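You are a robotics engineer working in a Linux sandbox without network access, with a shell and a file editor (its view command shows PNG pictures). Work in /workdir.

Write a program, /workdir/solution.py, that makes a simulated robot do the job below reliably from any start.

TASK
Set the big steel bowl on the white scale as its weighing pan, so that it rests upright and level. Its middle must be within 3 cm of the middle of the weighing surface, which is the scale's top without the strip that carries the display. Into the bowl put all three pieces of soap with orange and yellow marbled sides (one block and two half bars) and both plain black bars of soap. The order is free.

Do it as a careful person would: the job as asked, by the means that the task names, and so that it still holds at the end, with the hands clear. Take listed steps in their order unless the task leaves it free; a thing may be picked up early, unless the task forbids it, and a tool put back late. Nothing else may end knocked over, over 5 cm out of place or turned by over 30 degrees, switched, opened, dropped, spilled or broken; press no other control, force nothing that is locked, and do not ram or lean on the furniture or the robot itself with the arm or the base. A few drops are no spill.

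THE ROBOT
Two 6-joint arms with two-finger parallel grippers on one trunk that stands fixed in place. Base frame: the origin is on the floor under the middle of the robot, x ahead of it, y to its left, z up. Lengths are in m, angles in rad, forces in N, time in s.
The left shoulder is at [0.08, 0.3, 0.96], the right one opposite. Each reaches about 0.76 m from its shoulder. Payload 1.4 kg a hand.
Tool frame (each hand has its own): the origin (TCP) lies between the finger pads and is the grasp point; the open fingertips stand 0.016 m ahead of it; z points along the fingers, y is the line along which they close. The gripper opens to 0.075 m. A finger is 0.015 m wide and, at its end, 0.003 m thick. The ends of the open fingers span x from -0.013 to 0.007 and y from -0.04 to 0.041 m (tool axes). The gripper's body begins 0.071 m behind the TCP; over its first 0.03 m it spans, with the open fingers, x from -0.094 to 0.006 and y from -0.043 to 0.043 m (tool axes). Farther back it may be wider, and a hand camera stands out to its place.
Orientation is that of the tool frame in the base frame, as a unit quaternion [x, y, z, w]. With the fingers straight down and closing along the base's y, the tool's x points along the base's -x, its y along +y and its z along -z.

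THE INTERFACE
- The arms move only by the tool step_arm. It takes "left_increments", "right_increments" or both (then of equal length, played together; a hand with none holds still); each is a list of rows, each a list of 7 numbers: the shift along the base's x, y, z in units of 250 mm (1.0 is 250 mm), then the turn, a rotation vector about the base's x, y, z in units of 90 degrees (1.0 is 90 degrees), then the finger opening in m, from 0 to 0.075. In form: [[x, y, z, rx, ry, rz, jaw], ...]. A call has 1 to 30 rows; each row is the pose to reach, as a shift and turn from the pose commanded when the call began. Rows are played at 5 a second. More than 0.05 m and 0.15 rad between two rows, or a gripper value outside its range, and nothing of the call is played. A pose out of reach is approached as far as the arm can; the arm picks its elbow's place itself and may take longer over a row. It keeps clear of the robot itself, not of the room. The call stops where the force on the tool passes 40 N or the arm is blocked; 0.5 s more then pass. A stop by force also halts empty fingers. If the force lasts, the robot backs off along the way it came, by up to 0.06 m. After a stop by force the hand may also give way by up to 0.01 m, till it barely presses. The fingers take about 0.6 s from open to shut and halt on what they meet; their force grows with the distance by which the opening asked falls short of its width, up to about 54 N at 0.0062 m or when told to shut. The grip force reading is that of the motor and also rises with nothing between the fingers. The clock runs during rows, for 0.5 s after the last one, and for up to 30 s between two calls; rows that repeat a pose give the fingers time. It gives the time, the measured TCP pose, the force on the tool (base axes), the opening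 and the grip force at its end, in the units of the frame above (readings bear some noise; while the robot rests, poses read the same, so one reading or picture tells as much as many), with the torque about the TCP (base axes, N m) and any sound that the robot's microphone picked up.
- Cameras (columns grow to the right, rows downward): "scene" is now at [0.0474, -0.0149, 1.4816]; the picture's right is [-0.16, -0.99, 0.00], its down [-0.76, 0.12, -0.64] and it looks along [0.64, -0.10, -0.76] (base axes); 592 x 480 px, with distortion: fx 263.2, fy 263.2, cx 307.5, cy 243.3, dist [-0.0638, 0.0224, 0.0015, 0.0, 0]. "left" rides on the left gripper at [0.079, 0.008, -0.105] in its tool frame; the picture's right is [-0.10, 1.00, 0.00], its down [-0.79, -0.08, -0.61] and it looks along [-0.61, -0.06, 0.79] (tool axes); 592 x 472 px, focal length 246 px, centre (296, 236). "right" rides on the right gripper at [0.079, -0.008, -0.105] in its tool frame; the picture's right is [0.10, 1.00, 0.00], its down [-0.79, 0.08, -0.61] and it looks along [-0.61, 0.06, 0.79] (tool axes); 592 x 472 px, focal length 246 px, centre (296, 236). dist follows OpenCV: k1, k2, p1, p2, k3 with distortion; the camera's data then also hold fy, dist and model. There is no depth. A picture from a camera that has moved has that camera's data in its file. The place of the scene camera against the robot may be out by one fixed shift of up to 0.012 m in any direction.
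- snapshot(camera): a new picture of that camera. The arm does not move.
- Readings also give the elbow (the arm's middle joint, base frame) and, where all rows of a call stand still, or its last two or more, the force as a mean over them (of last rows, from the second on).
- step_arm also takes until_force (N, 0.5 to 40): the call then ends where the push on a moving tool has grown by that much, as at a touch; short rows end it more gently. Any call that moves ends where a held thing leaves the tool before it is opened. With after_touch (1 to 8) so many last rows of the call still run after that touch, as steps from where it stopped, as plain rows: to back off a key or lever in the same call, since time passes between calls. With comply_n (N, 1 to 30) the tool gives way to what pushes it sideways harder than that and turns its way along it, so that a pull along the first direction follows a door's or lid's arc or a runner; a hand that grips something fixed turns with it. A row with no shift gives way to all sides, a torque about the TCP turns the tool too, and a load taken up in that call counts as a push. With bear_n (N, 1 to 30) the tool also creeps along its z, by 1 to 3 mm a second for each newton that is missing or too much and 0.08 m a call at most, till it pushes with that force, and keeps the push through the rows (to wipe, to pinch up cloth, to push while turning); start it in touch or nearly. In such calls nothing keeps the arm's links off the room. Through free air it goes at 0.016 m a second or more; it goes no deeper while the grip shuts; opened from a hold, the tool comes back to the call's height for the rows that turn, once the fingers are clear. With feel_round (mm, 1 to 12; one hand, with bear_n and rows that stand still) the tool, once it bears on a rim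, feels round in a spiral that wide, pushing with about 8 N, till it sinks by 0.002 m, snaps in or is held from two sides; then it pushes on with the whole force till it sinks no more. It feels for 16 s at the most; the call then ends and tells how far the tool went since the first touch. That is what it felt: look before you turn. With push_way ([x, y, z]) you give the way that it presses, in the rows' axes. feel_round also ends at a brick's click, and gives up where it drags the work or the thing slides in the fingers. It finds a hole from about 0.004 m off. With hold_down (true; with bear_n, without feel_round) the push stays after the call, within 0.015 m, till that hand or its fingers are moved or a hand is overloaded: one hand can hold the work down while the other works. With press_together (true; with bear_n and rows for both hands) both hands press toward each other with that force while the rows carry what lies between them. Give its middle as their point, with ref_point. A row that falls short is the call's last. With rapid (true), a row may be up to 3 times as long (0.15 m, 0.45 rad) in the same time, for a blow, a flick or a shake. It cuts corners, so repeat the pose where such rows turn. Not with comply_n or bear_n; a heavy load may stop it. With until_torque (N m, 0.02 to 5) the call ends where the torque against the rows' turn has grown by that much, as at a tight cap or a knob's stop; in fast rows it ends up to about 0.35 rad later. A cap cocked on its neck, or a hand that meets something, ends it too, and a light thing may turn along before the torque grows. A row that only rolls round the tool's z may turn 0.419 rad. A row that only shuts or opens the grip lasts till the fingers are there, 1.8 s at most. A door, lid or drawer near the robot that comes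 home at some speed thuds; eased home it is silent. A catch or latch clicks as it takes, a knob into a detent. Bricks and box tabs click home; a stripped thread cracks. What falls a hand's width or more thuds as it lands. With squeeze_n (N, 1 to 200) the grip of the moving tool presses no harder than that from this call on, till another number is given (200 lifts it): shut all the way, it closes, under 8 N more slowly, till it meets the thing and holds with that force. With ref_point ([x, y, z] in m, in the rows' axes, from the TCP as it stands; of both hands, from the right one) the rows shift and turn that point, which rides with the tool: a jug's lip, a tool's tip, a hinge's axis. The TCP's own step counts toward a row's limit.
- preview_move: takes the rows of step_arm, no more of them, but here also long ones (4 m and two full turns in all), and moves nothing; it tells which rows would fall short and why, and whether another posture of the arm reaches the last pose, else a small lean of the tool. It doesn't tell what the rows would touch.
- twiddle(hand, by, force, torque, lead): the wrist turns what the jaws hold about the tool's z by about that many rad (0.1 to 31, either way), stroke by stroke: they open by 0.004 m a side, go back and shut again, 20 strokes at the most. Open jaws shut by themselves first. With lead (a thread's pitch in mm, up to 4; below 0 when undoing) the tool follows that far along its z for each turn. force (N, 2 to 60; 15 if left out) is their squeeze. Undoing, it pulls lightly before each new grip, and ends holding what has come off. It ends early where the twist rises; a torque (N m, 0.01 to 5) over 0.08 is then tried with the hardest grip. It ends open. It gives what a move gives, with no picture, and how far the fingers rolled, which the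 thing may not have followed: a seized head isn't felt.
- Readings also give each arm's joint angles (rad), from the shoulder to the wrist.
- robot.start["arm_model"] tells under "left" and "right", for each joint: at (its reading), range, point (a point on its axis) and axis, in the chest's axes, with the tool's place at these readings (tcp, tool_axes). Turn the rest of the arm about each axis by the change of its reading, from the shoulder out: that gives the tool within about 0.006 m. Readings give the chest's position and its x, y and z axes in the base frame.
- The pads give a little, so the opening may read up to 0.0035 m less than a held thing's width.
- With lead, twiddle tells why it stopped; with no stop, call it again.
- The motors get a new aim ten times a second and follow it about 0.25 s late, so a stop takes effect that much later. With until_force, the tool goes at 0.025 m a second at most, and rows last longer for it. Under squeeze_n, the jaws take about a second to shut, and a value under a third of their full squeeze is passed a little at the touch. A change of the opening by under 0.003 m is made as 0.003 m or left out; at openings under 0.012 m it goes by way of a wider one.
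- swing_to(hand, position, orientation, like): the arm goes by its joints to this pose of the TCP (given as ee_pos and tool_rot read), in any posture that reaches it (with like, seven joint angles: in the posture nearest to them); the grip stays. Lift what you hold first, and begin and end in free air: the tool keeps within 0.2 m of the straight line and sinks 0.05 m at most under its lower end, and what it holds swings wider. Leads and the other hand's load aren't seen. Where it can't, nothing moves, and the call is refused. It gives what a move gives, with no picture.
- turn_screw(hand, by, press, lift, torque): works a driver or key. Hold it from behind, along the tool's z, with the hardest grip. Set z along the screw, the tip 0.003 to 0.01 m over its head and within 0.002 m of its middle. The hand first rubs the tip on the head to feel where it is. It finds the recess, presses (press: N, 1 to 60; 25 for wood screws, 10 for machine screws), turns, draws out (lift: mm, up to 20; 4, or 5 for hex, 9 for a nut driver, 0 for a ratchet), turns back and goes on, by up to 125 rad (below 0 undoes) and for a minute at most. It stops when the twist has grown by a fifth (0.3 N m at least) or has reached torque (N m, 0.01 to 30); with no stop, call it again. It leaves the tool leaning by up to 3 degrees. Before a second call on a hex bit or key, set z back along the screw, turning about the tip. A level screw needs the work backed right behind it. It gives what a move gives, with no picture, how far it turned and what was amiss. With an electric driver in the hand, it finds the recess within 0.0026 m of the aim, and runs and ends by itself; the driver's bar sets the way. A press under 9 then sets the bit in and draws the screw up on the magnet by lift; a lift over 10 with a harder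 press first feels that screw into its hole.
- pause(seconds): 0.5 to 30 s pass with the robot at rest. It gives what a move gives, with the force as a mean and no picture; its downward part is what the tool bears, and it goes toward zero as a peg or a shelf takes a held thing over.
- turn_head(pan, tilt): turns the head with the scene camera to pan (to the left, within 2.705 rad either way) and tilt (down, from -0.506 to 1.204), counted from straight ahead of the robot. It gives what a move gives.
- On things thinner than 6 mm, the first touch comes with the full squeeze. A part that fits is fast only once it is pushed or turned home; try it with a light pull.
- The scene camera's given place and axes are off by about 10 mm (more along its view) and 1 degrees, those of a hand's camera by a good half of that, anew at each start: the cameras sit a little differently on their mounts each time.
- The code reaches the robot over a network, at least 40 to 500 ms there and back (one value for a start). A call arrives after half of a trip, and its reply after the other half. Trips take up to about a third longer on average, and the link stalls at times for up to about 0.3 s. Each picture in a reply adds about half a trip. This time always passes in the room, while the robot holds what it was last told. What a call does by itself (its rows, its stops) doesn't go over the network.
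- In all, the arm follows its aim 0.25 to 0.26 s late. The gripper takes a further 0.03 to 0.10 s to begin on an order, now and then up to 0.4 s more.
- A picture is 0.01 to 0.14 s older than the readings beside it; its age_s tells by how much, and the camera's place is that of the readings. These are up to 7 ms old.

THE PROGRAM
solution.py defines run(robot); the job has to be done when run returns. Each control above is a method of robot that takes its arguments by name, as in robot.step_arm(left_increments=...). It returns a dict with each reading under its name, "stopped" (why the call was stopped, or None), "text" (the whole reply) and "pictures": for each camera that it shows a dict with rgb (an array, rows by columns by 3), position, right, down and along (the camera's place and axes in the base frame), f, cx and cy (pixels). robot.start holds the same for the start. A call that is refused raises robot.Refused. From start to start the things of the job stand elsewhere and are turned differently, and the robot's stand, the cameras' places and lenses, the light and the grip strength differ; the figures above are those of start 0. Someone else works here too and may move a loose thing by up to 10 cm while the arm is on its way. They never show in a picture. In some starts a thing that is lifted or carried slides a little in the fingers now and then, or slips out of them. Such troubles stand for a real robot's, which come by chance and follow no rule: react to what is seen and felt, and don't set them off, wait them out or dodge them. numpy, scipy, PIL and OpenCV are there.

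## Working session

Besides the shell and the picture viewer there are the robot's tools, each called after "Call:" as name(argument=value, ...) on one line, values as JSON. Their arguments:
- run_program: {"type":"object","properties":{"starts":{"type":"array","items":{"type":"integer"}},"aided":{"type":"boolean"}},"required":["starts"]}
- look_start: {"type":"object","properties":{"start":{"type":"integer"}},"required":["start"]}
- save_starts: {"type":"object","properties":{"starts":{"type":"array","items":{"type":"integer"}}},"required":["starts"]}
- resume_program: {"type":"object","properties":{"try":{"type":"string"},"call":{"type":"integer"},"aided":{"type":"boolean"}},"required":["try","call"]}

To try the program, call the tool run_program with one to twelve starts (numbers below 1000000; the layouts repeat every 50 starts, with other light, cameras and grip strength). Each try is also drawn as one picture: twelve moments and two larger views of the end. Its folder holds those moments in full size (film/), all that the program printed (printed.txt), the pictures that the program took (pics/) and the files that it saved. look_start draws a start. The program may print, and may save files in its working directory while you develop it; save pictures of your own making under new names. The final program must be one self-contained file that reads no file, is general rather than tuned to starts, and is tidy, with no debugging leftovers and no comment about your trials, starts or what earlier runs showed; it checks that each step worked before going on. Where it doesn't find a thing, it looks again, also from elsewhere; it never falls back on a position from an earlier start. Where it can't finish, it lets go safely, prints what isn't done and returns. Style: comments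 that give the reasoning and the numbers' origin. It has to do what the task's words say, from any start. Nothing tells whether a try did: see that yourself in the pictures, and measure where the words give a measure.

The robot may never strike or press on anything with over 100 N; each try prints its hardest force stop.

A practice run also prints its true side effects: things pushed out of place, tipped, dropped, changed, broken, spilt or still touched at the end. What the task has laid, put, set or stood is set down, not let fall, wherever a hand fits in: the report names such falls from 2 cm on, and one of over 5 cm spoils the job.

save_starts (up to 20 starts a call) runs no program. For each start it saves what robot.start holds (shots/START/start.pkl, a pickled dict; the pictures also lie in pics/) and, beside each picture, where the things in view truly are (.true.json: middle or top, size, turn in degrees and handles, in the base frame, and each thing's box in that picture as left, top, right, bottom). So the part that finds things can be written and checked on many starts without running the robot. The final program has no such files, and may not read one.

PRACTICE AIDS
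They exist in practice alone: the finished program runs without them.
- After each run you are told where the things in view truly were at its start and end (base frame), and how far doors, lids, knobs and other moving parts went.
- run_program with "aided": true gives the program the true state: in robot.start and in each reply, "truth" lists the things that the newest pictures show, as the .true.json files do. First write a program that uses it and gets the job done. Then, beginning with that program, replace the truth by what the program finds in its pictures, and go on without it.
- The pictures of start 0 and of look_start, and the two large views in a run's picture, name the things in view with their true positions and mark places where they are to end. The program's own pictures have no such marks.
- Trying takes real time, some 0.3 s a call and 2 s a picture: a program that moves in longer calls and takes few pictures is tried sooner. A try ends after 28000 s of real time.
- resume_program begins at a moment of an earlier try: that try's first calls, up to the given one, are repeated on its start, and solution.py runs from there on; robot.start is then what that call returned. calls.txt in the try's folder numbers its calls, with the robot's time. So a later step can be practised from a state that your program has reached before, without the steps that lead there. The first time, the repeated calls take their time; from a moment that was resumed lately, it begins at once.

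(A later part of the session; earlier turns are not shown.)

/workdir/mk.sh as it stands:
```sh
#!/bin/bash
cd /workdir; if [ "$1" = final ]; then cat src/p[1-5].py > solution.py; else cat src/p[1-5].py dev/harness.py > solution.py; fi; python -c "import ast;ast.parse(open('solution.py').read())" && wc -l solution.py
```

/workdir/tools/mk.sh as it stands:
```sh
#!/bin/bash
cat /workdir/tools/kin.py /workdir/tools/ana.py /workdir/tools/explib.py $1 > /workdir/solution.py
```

```bash
cd /workdir && cat src/p4.py
```

```text
# -------------------------------------------------------------------------------- planning

class Room:
    """What is known of the bench: its front edge, the scale, the bowl and the soap."""

    def __init__(self):
        self.front = self.scale = self.bowl = None
        self.pieces, self.pile = [], []                        # on the bench, and in the bowl
        self.view = None                                       # the head's last view of it all
        self.settled, self.background = [], None               # the pieces when nothing was amiss, and the view round them

    @property
    def pan(self):
        """The middle of the weighing surface."""
        return self.scale.centre + self.scale.axes @ (-DISPLAY_STRIP / 2, 0, SCALE[2] / 2)

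    def put_bowl(self, bowl):
        """The bowl is here now, and the pile has come with it."""
        for piece in self.pile:
            piece.centre += bowl.foot - self.bowl.foot
        self.bowl = bowl

    def without(self, *pieces):
        rest = copy.copy(self)
        rest.pieces = [piece for piece in self.pieces if piece not in pieces]
        return rest

    def strayed(self, piece):
        """Whether a piece lies away from where there was one when nothing was amiss."""
        return min((length(piece.centre - old.centre) for old in self.settled if old.kind == piece.kind), default=0) > 0.012

    def level_at(self, places):
        """The height of what a thing would stand on at these places."""
        over_scale = self.scale.gap(vector(places[..., 0], places[..., 1], self.scale.centre[2])) < 0
        return np.where(over_scale, self.scale.top, BENCH)

    def bowl_at(self, places):
        """How the bowl stands with its foot at these x and y. Beside the scale's edge it leans away."""
        places = vector(places[..., 0], places[..., 1], self.scale.centre[2])
        local = (places - self.scale.centre) @ self.scale.axes
        away = (local - np.clip(local, -SCALE / 2, SCALE / 2)) @ self.scale.axes.T
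        reach = length(away)
        lean = (reach > 0) * short_of(SCALE[2], np.interp(reach, BOWL_R, BOWL_Z)) / (reach + BOWL_R[1])
        places[..., 2] = self.level_at(places) + BOWL_R[1] * lean
        return Bowl(places, rotation(np.cross(UP, away) * (lean / (reach + 1e-9))[..., None]))

    def gap(self, points):
        gaps = points[..., 2] - BENCH
        for thing in [self.scale, self.bowl] + self.pieces + self.pile:
            if thing is not None:
                gaps = np.minimum(gaps, thing.gap(points))
        return gaps

    def pile_gap(self, points):
        """Distance from what a piece would come to lie on in the bowl."""
        return np.min([self.bowl.above_floor(points)] + [piece.gap(points) for piece in self.pile], 0)

    def drop_risk(self, points):
        """What harm a piece could do that slipped here. It should be low, and over the bowl or the middle
        of the free strip, from where it reaches neither the floor nor the stock. Next to the bowl it
        has to be high, but there the strip is wider."""
        apart = length((points - self.bowl.foot)[..., :2])
        aside = points[..., 0] - self.front - 0.058 - 0.044 * ramp(apart, 0.25, 0.19)
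        return 10 * (points[..., 2] - BENCH) + ramp(apart, 0.07, 0.11) * np.maximum(-80 * aside, 40 * aside)

    def stock_gap(self, points):
        """Distance from where other soap may stand: anywhere behind the strip, but not by the bowl.
        Within 25 cm of the pan the strip is 6 cm wider."""
        before = self.front + STOCK_FROM - points[..., 0]
        to_pan, to_bowl = (length((points - middle)[..., :2]) for middle in (self.pan, self.bowl.foot))
        return np.max([before, np.minimum(before + 0.06, 0.25 - to_pan), 0.17 - to_bowl,
                       points[..., 2] - BENCH - STOCK_HEIGHT], 0)

    def clearances(self, points, nearer_stock=0.0):
        """Distances from what a passing hand must avoid: the things, the stock, and the bowl as a solid."""
        return np.array([self.gap(points), self.stock_gap(points) + nearer_stock, 3 * self.bowl.outside(points)])


class Reach:
    """Where the hand takes or leaves a thing of some width, and the straight way back from there."""

    def __init__(self, position, axes, back, width, cost=0.0, opening=OPEN):
        self.position, self.axes, self.back, self.width, self.cost = position, axes, back, width, cost
        self.opening = opening

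    def pose(self, away=0.0, up=0.0):
        return self.position + away * self.back + up * UP, self.axes

    def turn(self, pivot, turn):
        self.position = pivot + turn @ (self.position - pivot)
        self.axes, self.back = turn @ self.axes, turn @ self.back


NEAR, STAND_OFF = 0.033, 0.06        # the fingertips are just clear of a piece, and well clear of it


def plan_grip(arm, room, piece, quarter, lean, play):
    """A grip with the fingers heading along one of the piece's four level directions.

    lean is the tilt wished for. Leaning forward, the hand takes the near end and can lay the
    piece down flat; leaning back, it takes the far end and the piece hangs deep into the bowl.
    play is the room between each open finger and the piece.
    """
    frame = piece.axes @ about(2, quarter * np.pi / 2)
    run, width = piece.size[quarter % 2], piece.size[1 - quarter % 2]
    under = [other for other in room.pieces if other.gap(piece.centre - UP * (piece.size[2] / 2 + 0.005)) < 0]
    others, skin = room.without(piece, *under), piece.skin()[::3]
    opening, in_stock = min(OPEN, width + 2 * play), max(0, 0.003 - room.stock_gap(skin).min())
    # One that has strayed among the stock may lie right against it.
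    behind = piece.corners()[:, 0].max() + 0.004 if in_stock and room.strayed(piece) else np.inf
    wish = np.array([lean, 0, 0, -np.sign(lean) * max(0, run / 2 - 0.019),
                     max(0, piece.size[2] / 2 - 0.014), lean * 0.6])

    def unpack(trials):
        tilt, bank, skew, along, height, slope = trials.T
        along = np.clip(along, 0.011 - run / 2, run / 2 - 0.011)
        return (piece.centre + vector(along, 0, height) @ frame.T, frame @ hand_axes(skew, tilt, bank),
                frame @ hand_axes(skew, slope, bank) @ -UP)

    def cost(trials):
        position, axes, back = unpack(trials)
        total = abs(trials - wish) @ (0.02, 0.05, 0.04, 0.6, 0.4, 0.005)
        # The fingertips must reach far enough down the piece, but not to what it lies on.
        tips = placed(hand_shape(width)[0][:FINGER_SPHERES], position - piece.centre, axes) @ frame[:, 2]
        tips = piece.size[2] / 2 + tips.reshape(len(trials), 2, -1).min(2)
        total += 4 * short_of(0.007, tips.min(1)) + 4 * short_of(tips.max(1), piece.size[2] - 0.014)
        total += 4 * short_of(abs(trials[:, 3]), run / 2 - 0.014) + short_of(abs(trials[:, 1:3]), 0.27).sum(1)
        total += short_of(abs(trials[:, 5]), 0.7)
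        for away in (0, NEAR, STAND_OFF):
            at = position + away * back
            points, radii = arm.body(at, axes, opening)
            finger = np.arange(len(radii)) < FINGER_SPHERES
            margin = np.where(finger & (points[..., 2] < piece.top), 0.003, 0.016)
            total += 6 * short_of(0.01, arm.slack(at, axes))
            total += 4 * short_of(margin + radii, others.gap(points)).max(1)
            total += 4 * short_of(0.016, others.bowl.gap(points) - radii).max(1)
            total += 3 * short_of(0.006 + radii, piece.gap(points)).max(1)
            for other in under:
                total += 2 * short_of(0.01 + radii, other.gap(points))[:, ~finger].max(1)
            # The hand keeps out of where stock may stand. Round a piece that lies there, it can only try to.
            weight = np.maximum(2 * ramp(piece.gap(points), 0.075, 0.1), 0.2 if in_stock else 1.5)
            total += (weight * short_of(margin + 0.004 + radii, room.stock_gap(points))).max(1)
            total += 1.5 * short_of(radii, np.maximum(behind - points[..., 0], points[..., 2] - BENCH - STOCK_HEIGHT)).max(1)
            if away:
                total += 3 * short_of(0.006, others.gap(skin + away * back[:, None] + 0.004 * UP).min(1))
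                # The camera has to see the piece from here, past the bowl.
                sight = np.linspace(at + axes @ arm.camera_at, piece.centre, 7, axis=1)
                total += short_of(0.015, room.bowl.outside(sight)).max(1)
        return total

    best, lowest = minimise(cost, wish, [0.3, 0.08, 0.14, 0.008, 0.004, 0.3], 14, 120)
    return Reach(*(part[0] for part in unpack(best[None])), width, lowest - play, opening)


def plan_lift(arm, room, grip):
    """Raise a piece by 4 cm: steeply, so as not to drag it, and away from what hangs over it."""
    x, y = np.mgrid[-0.04:0.041:0.004, -0.04:0.041:0.004].reshape(2, -1)
    shares = np.array([0.4, 0.7, 1])
    at = grip.position + vector(x, y, 0.04)[:, None] * shares[:, None]
    axes = np.broadcast_to(grip.axes, at.shape + (3,))
    points, radii = arm.body(at, axes, arm.width)
    points, radii = np.concatenate([points, placed(arm.load, at, axes)], 2), np.r_[radii, np.zeros(len(arm.load))]
    things, bowl, stock = ((gap(points) - radii).min(2) for gap in (room.gap, room.bowl.outside, room.stock_gap))
    costs = (3 * short_of(0.025 * shares, things) + 4 * short_of(0.025 * shares, bowl) + short_of(0.01, stock)
             + 6 * short_of(0.006, arm.slack(at, axes))).sum(1)
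    costs += 2 * np.maximum(x, 0) * (stock.min(1) < 0.01)     # once at the stock, no farther in
    costs += 0.012 * room.drop_risk(at[:, -1] + grip.axes @ arm.load.mean(0)) + 20 * (x * x + y * y)
    return at[costs.argmin(), -1], grip.axes


FEEL_FROM = 0.045        # the hand feels its way over this length, as the pile is known only roughly


def plan_lay(arm, room, load, width):
    """The pose that brings the middle of a held piece lowest in the bowl.

    Whatever height is left at the release the piece may still slide or topple down. The bowl is
    at the end of the arm's reach, so the hand comes in tilted, its camera outside the rim.
    """
    bowl, middle = room.bowl, load.mean(0)
    lengthwise = np.linalg.svd(load - middle, full_matrices=False)[2][0]
    bearing = np.arctan2(*(bowl.foot - shoulder(arm.side))[1::-1])

    def unpack(trials):
        heading, tilt, roll, slope = trials.T[:4]
        return (bowl.foot + trials[:, 4:] @ about(2, bearing).T, hand_axes(bearing + heading, tilt) @ about(2, roll),
                hand_axes(bearing + heading, slope) @ -UP)

    def cost(trials):
        position, axes, back = unpack(trials)
        piece = placed(load, position, axes)
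        x, y, z = (position + axes @ middle).T
        upright = abs(axes @ lengthwise)[:, 2]
        # Rolled far, one finger would be under the piece; nearly upright, the piece would stay standing.
        total = z - bowl.foot[2] + 0.012 * abs(trials[:, 2]) + 0.3 * short_of(upright, 0.8) + 0.01 * upright
        touch = room.pile_gap(piece).min(1)
        total += 6 * short_of(0, touch) + 0.4 * abs(touch)
        if width < 0.025:                                      # on edge atop the pile, it would tip the next one off
            for other in room.pile:
                total += 1.5 * short_of(0.02, other.gap(vector(x, y, other.centre[2])))
        # Pressed on its steep wall, the bowl tips at about 2 N.
        total += 2 * short_of(length((piece - bowl.foot)[..., :2]).max(1), 0.095) + short_of(abs(trials[:, 3]), 0.7)
        for away in (0, FEEL_FROM / 2, FEEL_FROM, 0.085, 0.13):
            at = position + away * back
            points, radii = arm.body(at, axes, width + 0.014)
            total += (6 if away < 0.05 else 1) * short_of(0.008, arm.slack(at, axes))
            total += 4 * short_of(0.008 + radii, bowl.gap(points)).max(1)
            if away < FEEL_FROM:
                total += 2 * short_of(radii, room.without(*room.pieces).gap(points)).max(1)
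            if away:
                moved = piece + away * back[:, None]
                total += 3 * short_of(min(away / 2, 0.016), bowl.gap(moved).min(1))
                for other in room.pile:
                    total += 3 * short_of(min(away / 4, 0.015), other.gap(moved).min(1))
        if room.pile:                                          # which may be lower than it is thought
            points, radii = arm.body(position - 0.015 * back, axes, width + 0.014)
            total += short_of(0.003 + radii, bowl.gap(points)).max(1)
        return total

    starts = [[0, 0.8, roll, 0.3, -0.035, across, 0.08] for roll, across in
              ((0, 0), (0, 0.04), (0, -0.04), (1.5, 0), (-1.5, 0))]
    spread = [0.25, 0.15, 0.3, 0.2, 0.02, 0.015, 0.015]
    best, _ = min((minimise(cost, start, spread, 7, 100) for start in starts), key=lambda fit: fit[1])
    best, lowest = minimise(cost, best, np.multiply(spread, 0.4), 12, 120)
    return Reach(*(part[0] for part in unpack(best[None])), width, lowest)


def room_below(room, lay, load):
    """How far the hand may feel on beyond a planned lay before it, or the piece, meets the bowl."""
    centres, radii = hand_shape(lay.width)
    depths = np.arange(0.008, 0.04, 0.002)
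    at = lay.position - depths[:, None] * lay.back
    free = ((room.bowl.gap(placed(centres, at, lay.axes)) - radii).min(1) > 0) & \
           (room.bowl.above_floor(placed(load, at, lay.axes)).min(1) > -0.014)
    return depths[max(0, np.cumprod(free).sum() - 1)]


CRAMPED = 0.2            # a free grip and lay cost 0.04 to 0.14; each mm of overlap adds about 0.01


def plan_transfer(arm, room, piece):
    """Of all ways to grip a piece, the one that is safest to take and lets it down lowest."""
    plays = (0.014, 0.007) if room.strayed(piece) else (0.014,)
    grips = [plan_grip(arm, room, piece, quarter, lean, play)
             for quarter, lean, play in itertools.product(range(4), (0.7, -0.25, -0.7), plays)
             if piece.size[1 - quarter % 2] < OPEN - 0.012]
    best = min(grip.cost for grip in grips)
    grips = sorted((grip for grip in grips if grip.cost < best + 0.03), key=lambda grip: grip.cost)[:4]
    for grip in grips:
        grip.cost += plan_lay(arm, room, (piece.skin() - grip.position) @ grip.axes, grip.width).cost
    return min(grips, key=lambda grip: grip.cost)


def resting_guess(kind, points, width, room):
    """Where a piece will lie that is let go with these surface points from a grip of this width:
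    it comes down flat, then sinks and slides for as long as a slope of 1 in 4 takes it lower."""
    lengthwise = np.linalg.svd(points - points.mean(0), full_matrices=False)[2][0]
    across, tall = sorted(SOAP[kind][1:], key=lambda side: abs(side - width))
    piece = Box(kind, points.mean(0) + 0.02 * UP, about(2, np.arctan2(*lengthwise[1::-1])), (SOAP[kind][0], across, tall))
    steps = 0.002 * np.vstack([-UP, FLAT_CIRCLE - UP / 4])
    # Only what lies under its middle part keeps it from tipping off.
    skin = (piece.skin() - piece.centre) * (0.55, 0.55, 1)
    while True:
        gaps = np.minimum(room.pile_gap(skin + piece.centre + steps[:, None]).min(1),
                          room.bowl.above_floor(piece.corners() + steps[:, None]).min(1) + 0.003)
        if gaps.max() < 0:
            return piece
        piece.centre += steps[0 if gaps[0] >= 0 else gaps.argmax()]


def rim_grip(bowl, bearing, tilt):
    """A grip over the bowl's lip at a bearing from its middle; the way back runs up the wall."""
    outward = bowl.axes @ about(2, bearing)
    wall = outward @ about(1, 0.22)                            # the wall leans out by about 13 degrees
    return Reach(bowl.rim + 0.122 * outward[..., 0] - 0.026 * wall[..., 2], wall @ hand_axes(np.pi / 2, tilt),
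                 wall[..., 2], width=0.014)


def plan_carry(arm, bowl, goal):
    """Bearings of the grip where the bowl is taken and set down, and the hand's tilt."""
    def cost(trials):
        total = abs(trials - (-1.75, -1.75, 0.72)) @ (0.01, 0.01, 0.06)
        for standing, bearing in ((bowl, trials[:, 0]), (goal, trials[:, 1])):
            for away in (0, 0.08):
                total += 3 * short_of(0.025, arm.slack(*rim_grip(standing, bearing, trials[:, 2]).pose(away)))
        return total
    return minimise(cost, [-1.75, -1.75, 0.72], [0.3, 0.3, 0.1], 8)[0]
```

```bash
cd /workdir && cat src/p5.py; cat dev/harness.py
```

```text
# ------------------------------------------------------------------------------------- job

HEAD_POSES = ((0, 0.9), (0.3, 0.8), (-0.3, 0.8), (0, 1.1))     # pan and tilt


class Job:
    def __init__(self, robot):
        self.robot = robot
        self.arms = self.left, self.right = Arm(robot, 'left'), Arm(robot, 'right')
        self.room = Room()
        self.camera_turn, self.camera_shift = None, np.zeros(3)         # how the head camera is off on its mount
        self.carried = None                                    # the arm and kind of a piece taken since the last survey
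        self.aside = 0                                         # how far the bowl is to stand out of a piece's way
        self.setbacks = 0                                      # since the last step that worked
        self.attempts = dict.fromkeys(WANTED, 0)               # at each kind, since one went into the bowl

    @property
    def missing(self):
        """How many pieces of each kind are not in the bowl yet."""
        return WANTED - Counter(piece.kind for piece in self.room.pile)

    @staticmethod
    def parking(arm):
        """Beside the bench's work area and out of the head camera's view."""
        return vector(0.25, 0.5 * arm.side, 1.1), hand_axes(0.7 * arm.side, 0.6)

    def park(self):
        for arm in self.arms:
            if length(arm.pose[0] - self.parking(arm)[0]) < 0.07:
                continue
            if self.room.bowl is None:                         # the hands begin low before the bench, and rise first
                x, y, _ = arm.reading[0]
                arm.play([(vector(x - 0.04, y, 1.02), hand_axes(0, 0.3)), (vector(x - 0.03, y, 1.12), hand_axes(0, 0.7)),
                          self.parking(arm)])
                continue
            if self.setbacks:
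                arm.back_out()
            arm.travel(*self.parking(arm), self.room)
            if self.setbacks:                                  # it may have learnt from a wrong fit
                arm.forget()

    # ---------------------------------------------------------------------------- looking

    def judged(self, view, piece=None):
        """Judge colours against the bare strip; close up, against the part that shares a piece's light."""
        room = self.room
        points = bench_grid(room.front + 0.02, 0.06, 0.008 if piece else 0.02)
        if piece:
            covered = np.any([view.outline(thing.corners(), 8) for thing in room.pieces + [room.scale]], 0)
            bare = view.at(view.seen * ~covered, view.pixels(points[None]))[0]
            points = points[np.argsort(piece.gap(points) - bare)[:80]]
        view.judge_colours(points)
        return view

    def head_view(self, pan, tilt):
        self.robot.turn_head(pan=pan, tilt=tilt)
        view = View(self.robot.snapshot(camera='scene')['pictures']['scene'])
        if self.camera_turn is None:                           # about a degree
            self.camera_turn = rotation(view.squaring_turn(np.full(3, 0.02)) @ view.axes)
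        view.position, view.axes = view.position + self.camera_shift, view.axes @ self.camera_turn
        return view

    def locate_scale(self, view, shift=0.0):
        """Find the bench's edge and the scale, with the camera shifted so. Tells whether they show."""
        room = self.room
        view.position, self.camera_shift = view.position + shift, self.camera_shift + shift
        room.front = find_front(view) or room.front
        room.scale = room.front and find_scale(self.judged(view), room.front)
        return bool(room.scale)

    def find_station(self, view):
        """Find the scale and the bowl, and at first the camera's error. Tells whether both show."""
        room, first = self.room, self.room.bowl is None
        if not (room.scale or self.locate_scale(view)) or first and not self.locate_scale(view, range_error(view, room)):
            return False
        bowl = find_bowl(self.judged(view), room)
        if not bowl or first and not self.locate_scale(view, range_error(view, room, bowl)):
            return False
        if length(bowl.foot - room.pan) > 0.15 and refine_scale(view, room.scale)[1] < 0.5:
            room.scale = None                                  # it is uncovered, but not in its place
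            return False
        room.put_bowl(refine_bowl(view, room, bowl, 0.008)[0] if first else bowl)
        return True

    def count_in(self, view, earlier):
        """Add the piece last carried to the pile, if it left the hand over the bowl and shows in it."""
        room, (arm, kind), self.carried = self.room, self.carried, None
        x, y, z = arm.parted.mean(0)
        if room.bowl.outside(vector(x, y, min(z, room.bowl.rim[2]))) > 0.015:
            return
        # One more piece changes 5 % of the bowl's mouth or more; grain changes none of it.
        if view.change(earlier, room.bowl.rim + 0.11 * FLAT_CIRCLE) < 0.015:
            return
        # One that slipped may have bounced out again.
        if not self.setbacks or len(find_pieces(view, room, self.missing)) < sum(self.missing.values()):
            room.pile.append(resting_guess(kind, arm.parted, arm.held_width, room))

    def survey(self):
        """Look over the bench with the hands out of the way, turning the head till everything shows."""
        self.park()
        room, sightings = self.room, []
        for pose in HEAD_POSES:
            view = self.head_view(*pose)
            if not sightings:
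                if not self.find_station(view):
                    continue
                room.view, earlier = view, room.view
            self.judged(view)
            if self.carried:
                self.count_in(view, earlier)
            pieces = find_pieces(view, room, self.missing)
            sightings.append(pieces)
            if len(pieces) == sum(self.missing.values()):
                if not self.setbacks and not any(map(room.strayed, pieces)):
                    room.settled, room.background = copy.deepcopy(pieces), room.view.without(pieces)
                break
        if not sightings:
            raise Setback('the scale and the bowl are not in sight')
        room.pieces = max(sightings, key=len)

    def scout(self):
        """Look along the bench with the hands' cameras for soap that is hidden from the head."""
        room = self.room
        for arm, stations in ((self.left, (0.55, 0.3, 0.1)), (self.right, (-0.5, -0.3, -0.1))):
            for y in stations:
                arm.travel(vector(room.front - 0.02, y, 1.1), hand_axes(0, 0.45), room)
                view = self.judged(arm.look())
                view.hide(room.bowl.skin(), 8)
                room.pieces = room.pieces or find_pieces(view, room, self.missing)
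            self.park()
            if room.pieces:
                return
        raise Setback('no more of the soap is in sight')

    def accept(self, arm, name, fits, shift, vague):
        """A thing shows shifted, so the hand is off by the opposite. But one that shows well away from
        its place may have been moved, so that is believed only once the head camera has looked again."""
        expected = 0.005 + 2.7 * arm.doubt[:2].max()
        if not fits or length(shift) > (0.055 if self.setbacks or arm.holding else expected):
            raise Setback('the %s is not where it was seen' % name)
        if length(shift[:2]) > expected:                       # which can't be the arm's doing
            arm.covariance[9:11, 9:11] += np.outer(shift[:2], shift[:2])
        arm.learn(arm.slopes[:3], -shift, 0.001 ** 2 * np.eye(3) + np.outer(vague, vague))

    def sight_bowl(self, arm):
        """Set the arm's errors from the bowl's rim. Gives how far off the hand was."""
        view, bowl = arm.look(), self.room.bowl
        score, _, shift = arm.locate(bowl.rim, lambda centres, turns, blur: rim_score(view, centres, turns @ bowl.axes, blur))
        self.accept(arm, 'bowl', score > (0.22 if arm.holding else 0.27), shift, 0.01 * (bowl.rim - view.position))
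        return length(shift)

    def sight_piece(self, arm, piece, first=False):
        """Set the arm's errors and the piece's pose from a close view. Gives the turn that it has made."""
        view, room, fits = self.judged(arm.look(), piece), self.room, []
        fallen = first and (self.setbacks > 0 or room.strayed(piece))
        for way, discount in other_ways(view, piece, room, fallen) if first else [(piece, 0)]:
            below = 0 if room.strayed(way) else way.bottom - BENCH
            score, turn, shift = arm.locate(way.centre, lambda centres, turns, blur: stack_score(
                view, way, below, centres, turns @ way.axes, blur), way.leans * (1 if first else 0.2))
            # A piece that leans has no known height, so its shift is its own and not the hand's.
            found = Box(piece.kind, way.centre + shift * (first and way.leans), turn @ way.axes, way.size)
            # One view can't tell a small near face from a large far one; the head's view can.
            agreed = 0.5 * refine_box(room.view, found, 0.003)[1] if fallen else 0
            sunk = 10 * short_of(BENCH - 0.006, found.bottom)
            fits.append((score + agreed - discount - sunk, score, found, way.centre + shift - found.centre))
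        _, score, found, shift = max(fits, key=lambda fit: fit[0])
        # Close up, a piece scores about 0.8, and the block seen on its slanted end 0.45.
        self.accept(arm, piece.kind, score > 0.4, shift, 0.045 * (found.centre - view.position))
        turn = found.axes @ piece.axes.T
        piece.centre, piece.axes, piece.size = found.centre, found.axes, found.size
        return turn

    # --------------------------------------------------------------------------- the bowl

    def bowl_goal(self):
        """The pan's middle. If that is at the end of the left arm's reach, up to 14 mm nearer."""
        far = length((self.room.pan - shoulder(1))[:2])
        return Bowl(self.room.pan - (np.clip(0.3 * (far - 0.62), 0, 0.014), self.aside, 0))

    def bowl_is_set(self, aside=0):
        """Within 23 mm of its place: 3 cm are allowed, and the pictures may be 5 mm out."""
        room = self.room
        return bool(room.scale and room.bowl) and length(room.bowl.foot - room.pan + (0, aside, 0)) < 0.023

    def set_bowl(self):
        arm, room = self.right, self.room
        arm.change_target()
        take, put, tilt = plan_carry(arm, room.bowl, self.bowl_goal())
        grip = rim_grip(room.bowl, take, tilt)
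        arm.set_opening(OPEN)
        arm.travel(*grip.pose(0.08), room)
        for _ in range(3):
            arm.move(*grip.pose(0.08))
            if self.sight_bowl(arm) < 0.005:
                break
        arm.approach(*grip.pose(0.04))
        arm.approach(*grip.pose())
        arm.take(room.bowl.skin(), grip.width)
        arm.lift(*grip.pose(up=room.pan[2] - room.bowl.foot[2] + 0.03))
        grip = rim_grip(self.bowl_goal(), put, tilt)
        for tries_left in (2, 1, 0):
            # Over the wall the fingers read about 14 mm. At much less, the bowl has slid 2 cm to its lip.
            clear = 0.025 if arm.width > 0.01 else 0.05
            arm.move(*grip.pose(up=clear), 0.015, 0.003)
            # The bowl's weight alone is worth 11 mm of lag. Relieved of it, the arm springs forward.
            arm.feel(-UP, clear + 0.02, 0.012)
            arm.move(*grip.pose(up=arm.pose[0][2] - grip.position[2]), 0.008)
            # Now that its height is known, the head camera can tell where the bowl is.
            room.put_bowl(self.bowl_goal())
            self.find_station(self.head_view(*HEAD_POSES[0]))
            miss = (self.bowl_goal().foot - room.bowl.foot) * (1, 1, 0)
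            if length(miss) < 0.006 or not tries_left:
                break
            arm.move(*grip.pose(up=clear), 0.015, 0.01)
            grip.position += miss
        # That camera sees the bowl in a hand whose reading is good to 5 mm, which shows its own error.
        for each in self.arms:
            each.head_error = (rim_grip(room.bowl, put, tilt).position - arm.reading[0])[:2], 0.005
        self.left.forget()
        arm.let_go()
        arm.play([(arm.aim[0] + 0.09 * grip.back, arm.aim[1])], 0.015)

    # --------------------------------------------------------------------------- the soap

    def choose(self):
        """The next piece, with the arm and the grip for it.

        The kinds go in order: the block, which would fall farthest if it toppled, needs the empty
        bowl, and the flat black bars lie best on top. But a kind that has failed three times waits,
        as does a piece that can't be gripped freely: taking the others may clear the way. So too a
        leaning piece may come to lie flat. One that has strayed and is level may lie on its like.
        """
        room, ways = self.room, []
        for piece in sorted(room.pieces, key=lambda piece: (
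                self.attempts[piece.kind] // 3, list(WANTED).index(piece.kind), piece.leans, not room.strayed(piece), -piece.top)):
            for arm in [self.left] if piece.centre[1] > room.bowl.foot[1] + 0.1 else self.arms:
                arm.change_target()
                ways.append((piece, arm, plan_transfer(arm, room, piece)))
            if min(grip.cost for _, _, grip in ways) < CRAMPED:
                break
        return min(ways, key=lambda way: way[2].cost)

    def check_overhang(self, piece, grip):
        """Have the bowl set aside for a piece that has fallen under its rim; 5 cm leave it firmly on the scale."""
        place = piece.centre - self.room.bowl.foot
        if grip.cost > CRAMPED and length(place) < 0.17 and place[1] > 0 and not self.aside:
            self.aside = 0.05
            raise Setback('the bowl hangs over the %s' % piece.kind)

    def pick(self, arm, piece, grip):
        room = self.room
        self.check_overhang(piece, grip)
        arm.set_opening(OPEN)
        # The first look is from higher up, as the arm may come to rest 2 cm off.
        arm.travel(*arm.eased(*grip.pose(STAND_OFF, 0.025)), room)
        seen, turn = copy.copy(piece), self.sight_piece(arm, piece, first=True)
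        grip.turn(piece.centre, turn)
        if (length(piece.corners() - seen.corners()).max() > 0.004
                or min(arm.slack(*grip.pose(away)) for away in (0, STAND_OFF)) < 0.004):
            grip = plan_transfer(arm, room, piece)
            self.check_overhang(piece, grip)
            arm.travel(*arm.eased(*grip.pose(STAND_OFF, 0.025)), room)
            grip.turn(piece.centre, self.sight_piece(arm, piece))
        arm.move(*grip.pose(STAND_OFF), tolerance=0.004)
        grip.turn(piece.centre, self.sight_piece(arm, piece))
        arm.opening = grip.opening
        for _ in range(3):
            arm.approach(*grip.pose(NEAR))
            grip.turn(piece.centre, self.sight_piece(arm, piece))
            if abs((grip.pose(NEAR)[0] - arm.pose[0]) @ grip.axes[:, 1]) < 0.004:
                break
        arm.approach(*grip.pose(NEAR / 2))
        arm.approach(*grip.pose())
        arm.take(piece.skin(), grip.width)
        room.pieces.remove(piece)
        self.carried = arm, piece.kind
        arm.lift(*plan_lift(arm, room, grip))

    def lay(self, arm):
        room = self.room
        arm.change_target()
        lay = plan_lay(arm, room, arm.load, arm.held_width)
        lowest = placed(arm.load, *lay.pose())[:, 2].min()
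        above = arm.eased(*lay.pose((room.bowl.foot[2] + RIM_HEIGHT + 0.02 - lowest) / lay.back[2]))
        arm.travel(*above, room)
        for _ in range(2):
            arm.move(*above, tolerance=0.004)
            if self.sight_bowl(arm) < 0.006:
                break
        # The last part of the way in is played straight on, so that no joint reverses before the feeling.
        arm.move(*lay.pose(FEEL_FROM + 0.015))
        arm.play([(arm.aim[0] - 0.015 * lay.back, arm.aim[1])], 0.01)
        pressed = arm.feel(-lay.back, (arm.pose[0] - lay.position) @ lay.back + room_below(room, lay, arm.load))
        arm.let_go(pressed * lay.back)
        arm.move(*lay.pose(FEEL_FROM), 0.01, 0.02)
        arm.move(*above, 0.015, 0.02)

    def transfer(self):
        if not self.room.pieces:
            self.scout()
        piece, arm, grip = self.choose()
        self.attempts[piece.kind] += 1
        self.pick(arm, piece, grip)
        self.lay(arm)
        self.attempts[piece.kind] = self.aside = 0

    def undone(self):
        """What is left to do, in words."""
        left = ['%d of the %s pieces not known to be in the bowl' % (count, kind) for kind, count in self.missing.items()]
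        return left if self.bowl_is_set() else ['the bowl not in the middle of the scale'] + left

    def step(self):
        """Look, and do the next thing. Tells whether there was nothing left to do."""
        self.survey()
        if not self.bowl_is_set(self.aside):
            self.set_bowl()
        elif self.missing:
            self.transfer()
        else:
            return True
        self.setbacks = 0
        return False


def run(robot):
    job = Job(robot)
    for _ in range(30):                                        # seven rounds do it if nothing goes wrong
        try:
            if job.step():
                print('The bowl stands on the scale with all five pieces of soap in it.')
                return
        except (Setback, robot.Refused) as setback:
            print('Looking again, because %s.' % setback)
            job.setbacks += 1
            if job.setbacks > 6:
                break
    try:
        job.park()
    except (Setback, robot.Refused) as setback:
        print('The hands could not be parked, because %s.' % setback)
    print('Not done: %s.' % '; '.join(job.undone()))


# ---- development harness (not part of the final program)
import pickle, time as _time, traceback as _tb
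np.set_printoptions(precision=3, suppress=True, linewidth=200)
LOG = []; ST = dict(calls=0, truth=None, t=0)
def P(*a):
    print('[%d|%.0f]' % (ST['calls'], ST['t']), *a, file=DBG); DBG.flush()
DBG = open('debug.txt', 'w')
def yaw(p): return np.arctan2(p.axes[1, 0], p.axes[0, 0])
def mm(v): return np.round(np.array(v) * 1000).astype(int)
def dg(v): return np.round(np.degrees(v), 1)
class Spy:
    def __init__(s, r): s.r = r; s.start = r.start; s.Refused = r.Refused; ST['truth'] = r.start.get('truth')
    def __getattr__(s, name):
        def call(**k):
            a = getattr(s.r, name)(**k); ST['calls'] += 1; ST['t'] = a.get('time', ST['t'])
            if name == 'snapshot':
                ST['truth'] = a.get('truth'); ST['pic'] = list(a['pictures'].values())[0]
            extra = [l for l in a['text'].split('\n') if name != 'snapshot' and l.strip() and not any(k in l for k in ('ee_pos','tool_rot','ft_force','wrist_torque','gripper_width','grasp_force','joint angles','elbow','chest','head pan','joints allow','time:','mean force','stops so far'))]
            if extra or a.get('stopped'): P('   !!', a.get('stopped'), [l.split('can: ')[-1] for l in extra])
            return a
        return call
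def tru(*names):
    return [(o['name'][:14], mm(o.get('centre', o.get('top'))).tolist(), o.get('yaw'), o.get('tilt')) for o in ST['truth'] or [] if any(n in o['name'] for n in names)]
def wrap(owner, name, before=None, after=None):
    f = getattr(owner, name) if owner else globals()[name]
    def g(*a, **k):
        c = before(*a, **k) if before else None
        r = f(*a, **k)
        if after: after(r, c, *a, **k)
        return r
    if owner: setattr(owner, name, g)
    else: globals()[name] = g
def pose_txt(p, R):
    z = R[:, 2]; return 'p%s head %.0f tilt %.0f bank %.0f' % (mm(p), np.degrees(np.arctan2(-R[1, 0] + z[1], -R[0, 0] + z[0])), np.degrees(np.arccos(-z[2])), np.degrees(np.arcsin(R[2, 1])))
def snap(x):
    r = x[0] if isinstance(x, tuple) else x
    v, w, r.background, r.view = r.background, r.view, None, None
    try: return copy.deepcopy(x)
    finally: r.background, r.view = v, w
def _survey(r, c, j):
    R = j.room
    P('SURVEY', *(['pan', mm(R.pan), 'yaw', dg(yaw(R.scale)), 'front', mm(R.front - R.pan[0])] if ST['calls'] < 10 else []), 'pile', len(R.pile), 'bowl', mm(R.bowl.foot - R.pan), ' '.join('%s%s%d/%d' % (p.kind[-8:].strip()[:4], mm(p.centre - R.pan * (1, 1, 0)).tolist(), int(np.degrees(yaw(p)) % 180), int(p.size[2] * 1000)) + 'L' * int(p.leans) for p in R.pieces).replace(', ', ','))
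    if ST['truth'] and (ST['calls'] < 10 or j.setbacks or not j.missing or not R.pile): P('   truth', ' '.join('%s%s%s' % (o[0][:3] + o[0][-1], o[1], (int(o[2]), o[3])) for o in tru('bowl', 'pan', 'marbled', 'tar')).replace(', ', ','))
    LOG.append(dict(what='survey', pic=ST['pic'], truth=ST['truth'], room=snap(R), shift=j.camera_shift, axes=ST['axes'], call=ST['calls']))
wrap(Job, 'survey', after=_survey)
wrap(Job, 'head_view', after=lambda v, c, *a: ST.update(axes=v.axes))
def _st(r, c, j, view):
    if j.right.holding or not r:
        P('   station', r, j.room.bowl and j.room.scale and mm(j.room.bowl.foot - j.room.pan), 'goal', j.room.scale and mm(j.bowl_goal().foot - j.room.pan), tru('bowl')); LOG.append(dict(what='survey', label='held' if r else 'lost', pic=ST['pic'], truth=ST['truth'], room=snap(j.room), shift=j.camera_shift, axes=ST['axes'], call=ST['calls']))
wrap(Job, 'find_station', after=_st)
def _look(v, c, arm, *a):
    ST['look'] = dict(pic=ST['pic'], truth=ST['truth'], position=v.position, axes=v.axes, seen=np.packbits(v.seen > 0), pose=arm.pose, reading=arm.reading, call=ST['calls'], fits=[], load=arm.load, width=arm.width)
wrap(Arm, 'look', after=_look)
def _loc(r, c, arm, pivot, score, *a):
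    way = dict(zip(score.__code__.co_freevars, (x.cell_contents for x in score.__closure__))).get('way')
    ST['look']['fits'].append((pivot, *r, way and (r[1] @ way.axes, way.size)))
wrap(Arm, 'locate', after=_loc)
def _pre(j, arm, piece=None): return snap((j.room, piece))
def _sight(name):
    f = getattr(Job, name)
    def g(j, arm, *a, **k):
        c = snap((j.room, a[0] if a else None))
        try: return f(j, arm, *a, **k)
        finally: P('  ', name[6:], ' '.join('%.2f%s%d' % (x[1], mm(x[3]), round(dg(np.arctan2(x[2][1, 0], x[2][0, 0])))) + ('/%d' % dg(np.arccos(x[4][0][2, 2])) if x[4] and x[4][0][2, 2] < .9999 else '') for x in (ST['look']['fits'][:1] + sorted(ST['look']['fits'][1:], key=lambda x: -x[1])[:2])), 'err', mm(arm.pose[0] - arm.reading[0]), dg(turn_between(arm.reading[1], arm.pose[1]))); LOG.append(dict(ST['look'], what=name, room=c[0], piece=c[1], arm=arm.name))
    setattr(Job, name, g)
_sight('sight_bowl'); _sight('sight_piece')
wrap(None, 'plan_transfer', after=lambda g, c, arm, room, piece, *a: P('GRIP', piece.kind, 'rel', mm(g.position - piece.centre), pose_txt(g.position, g.axes), 'w', mm(g.width), mm(g.opening), 'at', mm(piece.centre - room.pan * (1, 1, 0)), int(np.degrees(yaw(piece)) % 180), dg(np.arccos(min(1, piece.axes[2, 2]))), 'back', g.back, 'cost %.3f' % g.cost))
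wrap(Job, 'lay', before=lambda *a: ST.update(lay=1), after=lambda *a: ST.update(lay=0))
def _lay(l, c, arm, room, load, *a):
    if len(arm.load): P('LAY', pose_txt(l.position - room.bowl.foot, l.axes), 'mid', mm(l.position + l.axes @ load.mean(0) - room.bowl.foot), 'back', l.back, 'cost %.3f' % l.cost); ST['layplan'] = l
wrap(None, 'plan_lay', after=_lay)
wrap(None, 'plan_carry', after=lambda r, c, *a: P('CARRY', dg(r)))
def _move(r, c, arm, p, R, *a, **k):
    MOVES.append(([length(p - q) for q in ST.pop('mv')], length(p - c), arm.holding, a[:1] == (0.01,) and len(a) == 1))
    if arm.holding and abs(arm.width - arm.held_width) > 0.003: P('   width', mm(arm.width))
    if length(p - arm.pose[0]) > 0.005: P('   move miss', mm(p - arm.pose[0]), 'lead', mm(arm.aim[0] - arm.reading[0]), 'slack', mm(arm.slack(p, R)))
MOVES = []; PLAYS = []
wrap(Arm, 'move', before=lambda arm, *a, **k: (ST.update(mv=[]), arm.pose[0])[1], after=_move)
def _play(r, c, arm, *a, **k):
    if 'trace' in ST: ST['trace'].append((arm.reading[0], arm.aim[0]))
    PLAYS.append((arm.side, joints_for(arm.side, *arm.aim)[0], joints_for(arm.side, *arm.reading)[0], arm.holding, 'trace' in ST, ST['calls'], arm.aim[0] - arm.reading[0]))
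    if 'mv' in ST: ST['mv'].append(arm.pose[0])
wrap(Arm, 'play', after=_play)
def _feel(r, c, arm, way, *a, **k):
    T, C = np.array(ST.pop('trace')).transpose(1, 0, 2); lag = (C - T) @ way; l = ST.get('layplan')
    P('   feel', mm(r), 'lags', ' '.join(map(str, mm(lag[1:] - lag[0]))), 'side', mm((T[-1] - T[0]) - way * ((T[-1] - T[0]) @ way)), *(['above plan', mm((arm.pose[0] - l.position) @ l.back), 'range', mm(a[0] - FEEL_FROM)] if ST.get('lay') else []))
wrap(Arm, 'feel', before=lambda arm, *a, **k: ST.update(trace=[(arm.reading[0], arm.aim[0])]), after=_feel)
def peek(arm, label):
    if PEEK:
        arm.robot.snapshot(camera=arm.name); LOG.append(dict(what='peek', label=label, pic=ST['pic'], truth=ST['truth'], pose=arm.pose, call=ST['calls'], load=arm.load, camera=(arm.camera_at, arm.camera_axes), width=arm.width))
        if ST['truth']:
            near = sorted(tru('marbled', 'tar') if arm.name == 'left' else tru('bowl'), key=lambda o: length(np.array(o[1]) / 1000 - arm.pose[0]))[:1]
            bowl = tru('bowl'); rel = np.array(bowl[0][1]) - (0, 0, 62) if bowl and label != 'took' and arm.name == 'left' else 0
            mid = arm.pose[0] + arm.pose[1] @ arm.load.mean(0) if arm.holding else None
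            P('   peek', label, *[(o[0][:3], (np.array(o[1]) - rel).tolist(), *o[2:]) for o in near], *(['believed', mm(mid - ST['job'].room.bowl.foot), 'bowl', bowl[0][1:]] if label == 'release' and bowl and arm.name == 'left' else []))
wrap(Arm, 'take', after=lambda r, c, arm, *a: (P('   took', mm(arm.width)), peek(arm, 'took')))
wrap(Arm, 'let_go', before=lambda arm, *a: peek(arm, 'release'), after=lambda r, c, arm, *a: peek(arm, 'released'))
DROP = 0
SLIDE = 0
def _slide(arm, points, width):
    if SLIDE and width == 0.014: p, R = arm.pose; arm.move(p - SLIDE * R[:, 2] / -R[2, 2], R)
wrap(Arm, 'take', before=_slide)
RESUME = None
_play0 = Arm.play; _rng = np.random.default_rng()
def _dropplay(arm, poses, *a, **k):
    d = ST.get('drop')
    if d is not None and arm.holding and arm.name == 'left' and length(poses[-1][0] - arm.aim[0]) > 0.03:
        if d >= 1: ST['drop'] = 0.2 + (d - 1) * .5
        if d < 1 or len(poses) > 1:
            d = ST.pop('drop')
            _play0(arm, poses[:max(1, int(len(poses) * d))] if len(poses) > 1 else [(arm.aim[0] + (.7 + .3 * d) * (poses[0][0] - arm.aim[0]), arm.aim[1])], *a, **k)
            P('DROP at', mm(placed(arm.load, *arm.pose).mean(0) - ST['job'].room.pan * (1, 1, 0)))
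            arm.opening = arm.width + 0.01; _play0(arm, [arm.aim], hold=4); arm.opening = 0; _play0(arm, [arm.aim], hold=4)
            return
    return _play0(arm, poses, *a, **k)
Arm.play = _dropplay
def _arm_drop(r, c, arm, *a):
    ST.pop('drop', 0)
    if arm.name == 'left' and not ST['job'].setbacks and _rng.random() < DROP: ST['drop'] = _rng.random() + (_rng.random() < .9)
wrap(Arm, 'take', after=_arm_drop)
wrap(None, 'plan_lift', after=lambda r, c, arm, room, grip: P('   lift', mm(r[0] - grip.position), 'from edge', mm((r[0] + r[1] @ arm.load.mean(0))[0] - room.front)))
_step = Job.step
def step(j):
    ST['job'] = j
    try: return _step(j)
    except Exception as e:
        P('SETBACK', e, [f.name for f in _tb.extract_tb(e.__traceback__) if f.name not in ('g', 'step')], [mm(a.pose[0]).tolist() for a in j.arms]); ST.pop('trace', 0); ST['lay'] = 0; raise
Job.step = step
_run = run
def run(robot):
    global PEEK
    PEEK = bool(robot.start.get('truth')); t0 = _time.process_time()
    spy = Spy(robot)
    if RESUME is not None:
        r = robot.step_arm(left_increments=[[0] * 6 + [OPEN]] * 5, right_increments=[[0] * 6 + [OPEN]] * 5)
        spy.start = dict(r, pictures={c: robot.snapshot(camera=c)['pictures'][c] for c in ('left', 'right')}); PEEK = True
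        def fill(r, c, j, view):
            while r and RESUME:
                k = RESUME.pop(0); j.room.pile.append(resting_guess(k, Box(k, j.room.bowl.foot + (0, .03 * (len(j.room.pile) % 3 - 1) * (0 < len(j.room.pile) < 3), .1), np.eye(3), SOAP[k]).skin(), SOAP[k][1], j.room))
        wrap(Job, 'find_station', after=fill)
    try: _run(spy)
    finally:
        P('END cpu %.0f' % (_time.process_time() - t0))
        for e in LOG:
            for k in ('room', 'piece'):
                if e.get(k) is not None: e[k] = flat(e[k])
        pickle.dump(LOG, open('log.pkl', 'wb')); pickle.dump((MOVES, PLAYS), open('moves.pkl', 'wb'))
def flat(o):
    if isinstance(o, (Room, Box, Bowl)): return {'_c': type(o).__name__, **{k: flat(v) for k, v in o.__dict__.items()}}
    return [flat(x) for x in o] if isinstance(o, list) else o
```

```bash
cd /workdir && ./mk.sh && cat tools/dbg.sh && ls runs | tail -20 && nproc
```

```text
1757 solution.py
#!/bin/bash
# usage: dbg.sh RUNGLOB [regex]
for d in /workdir/runs/$1; do echo "== ${d##*/}"; grep -E "${2:-.}" $d/debug.txt | sed -E 's/\|[0-9]+\]/]/; s/ +/ /g; s/\[ /[/g; s/, /,/g' | cut -c1-${3:-200}; done
024_start38
025_start37
025_start38
025_start39
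025_start52
025_start55
025_start59
026_start38
027_start38
028_start38
029_start60
029_start61
029_start62
029_start63
029_start64
029_start65
029_start66
029_start67
029_start68
029_start69
2
```

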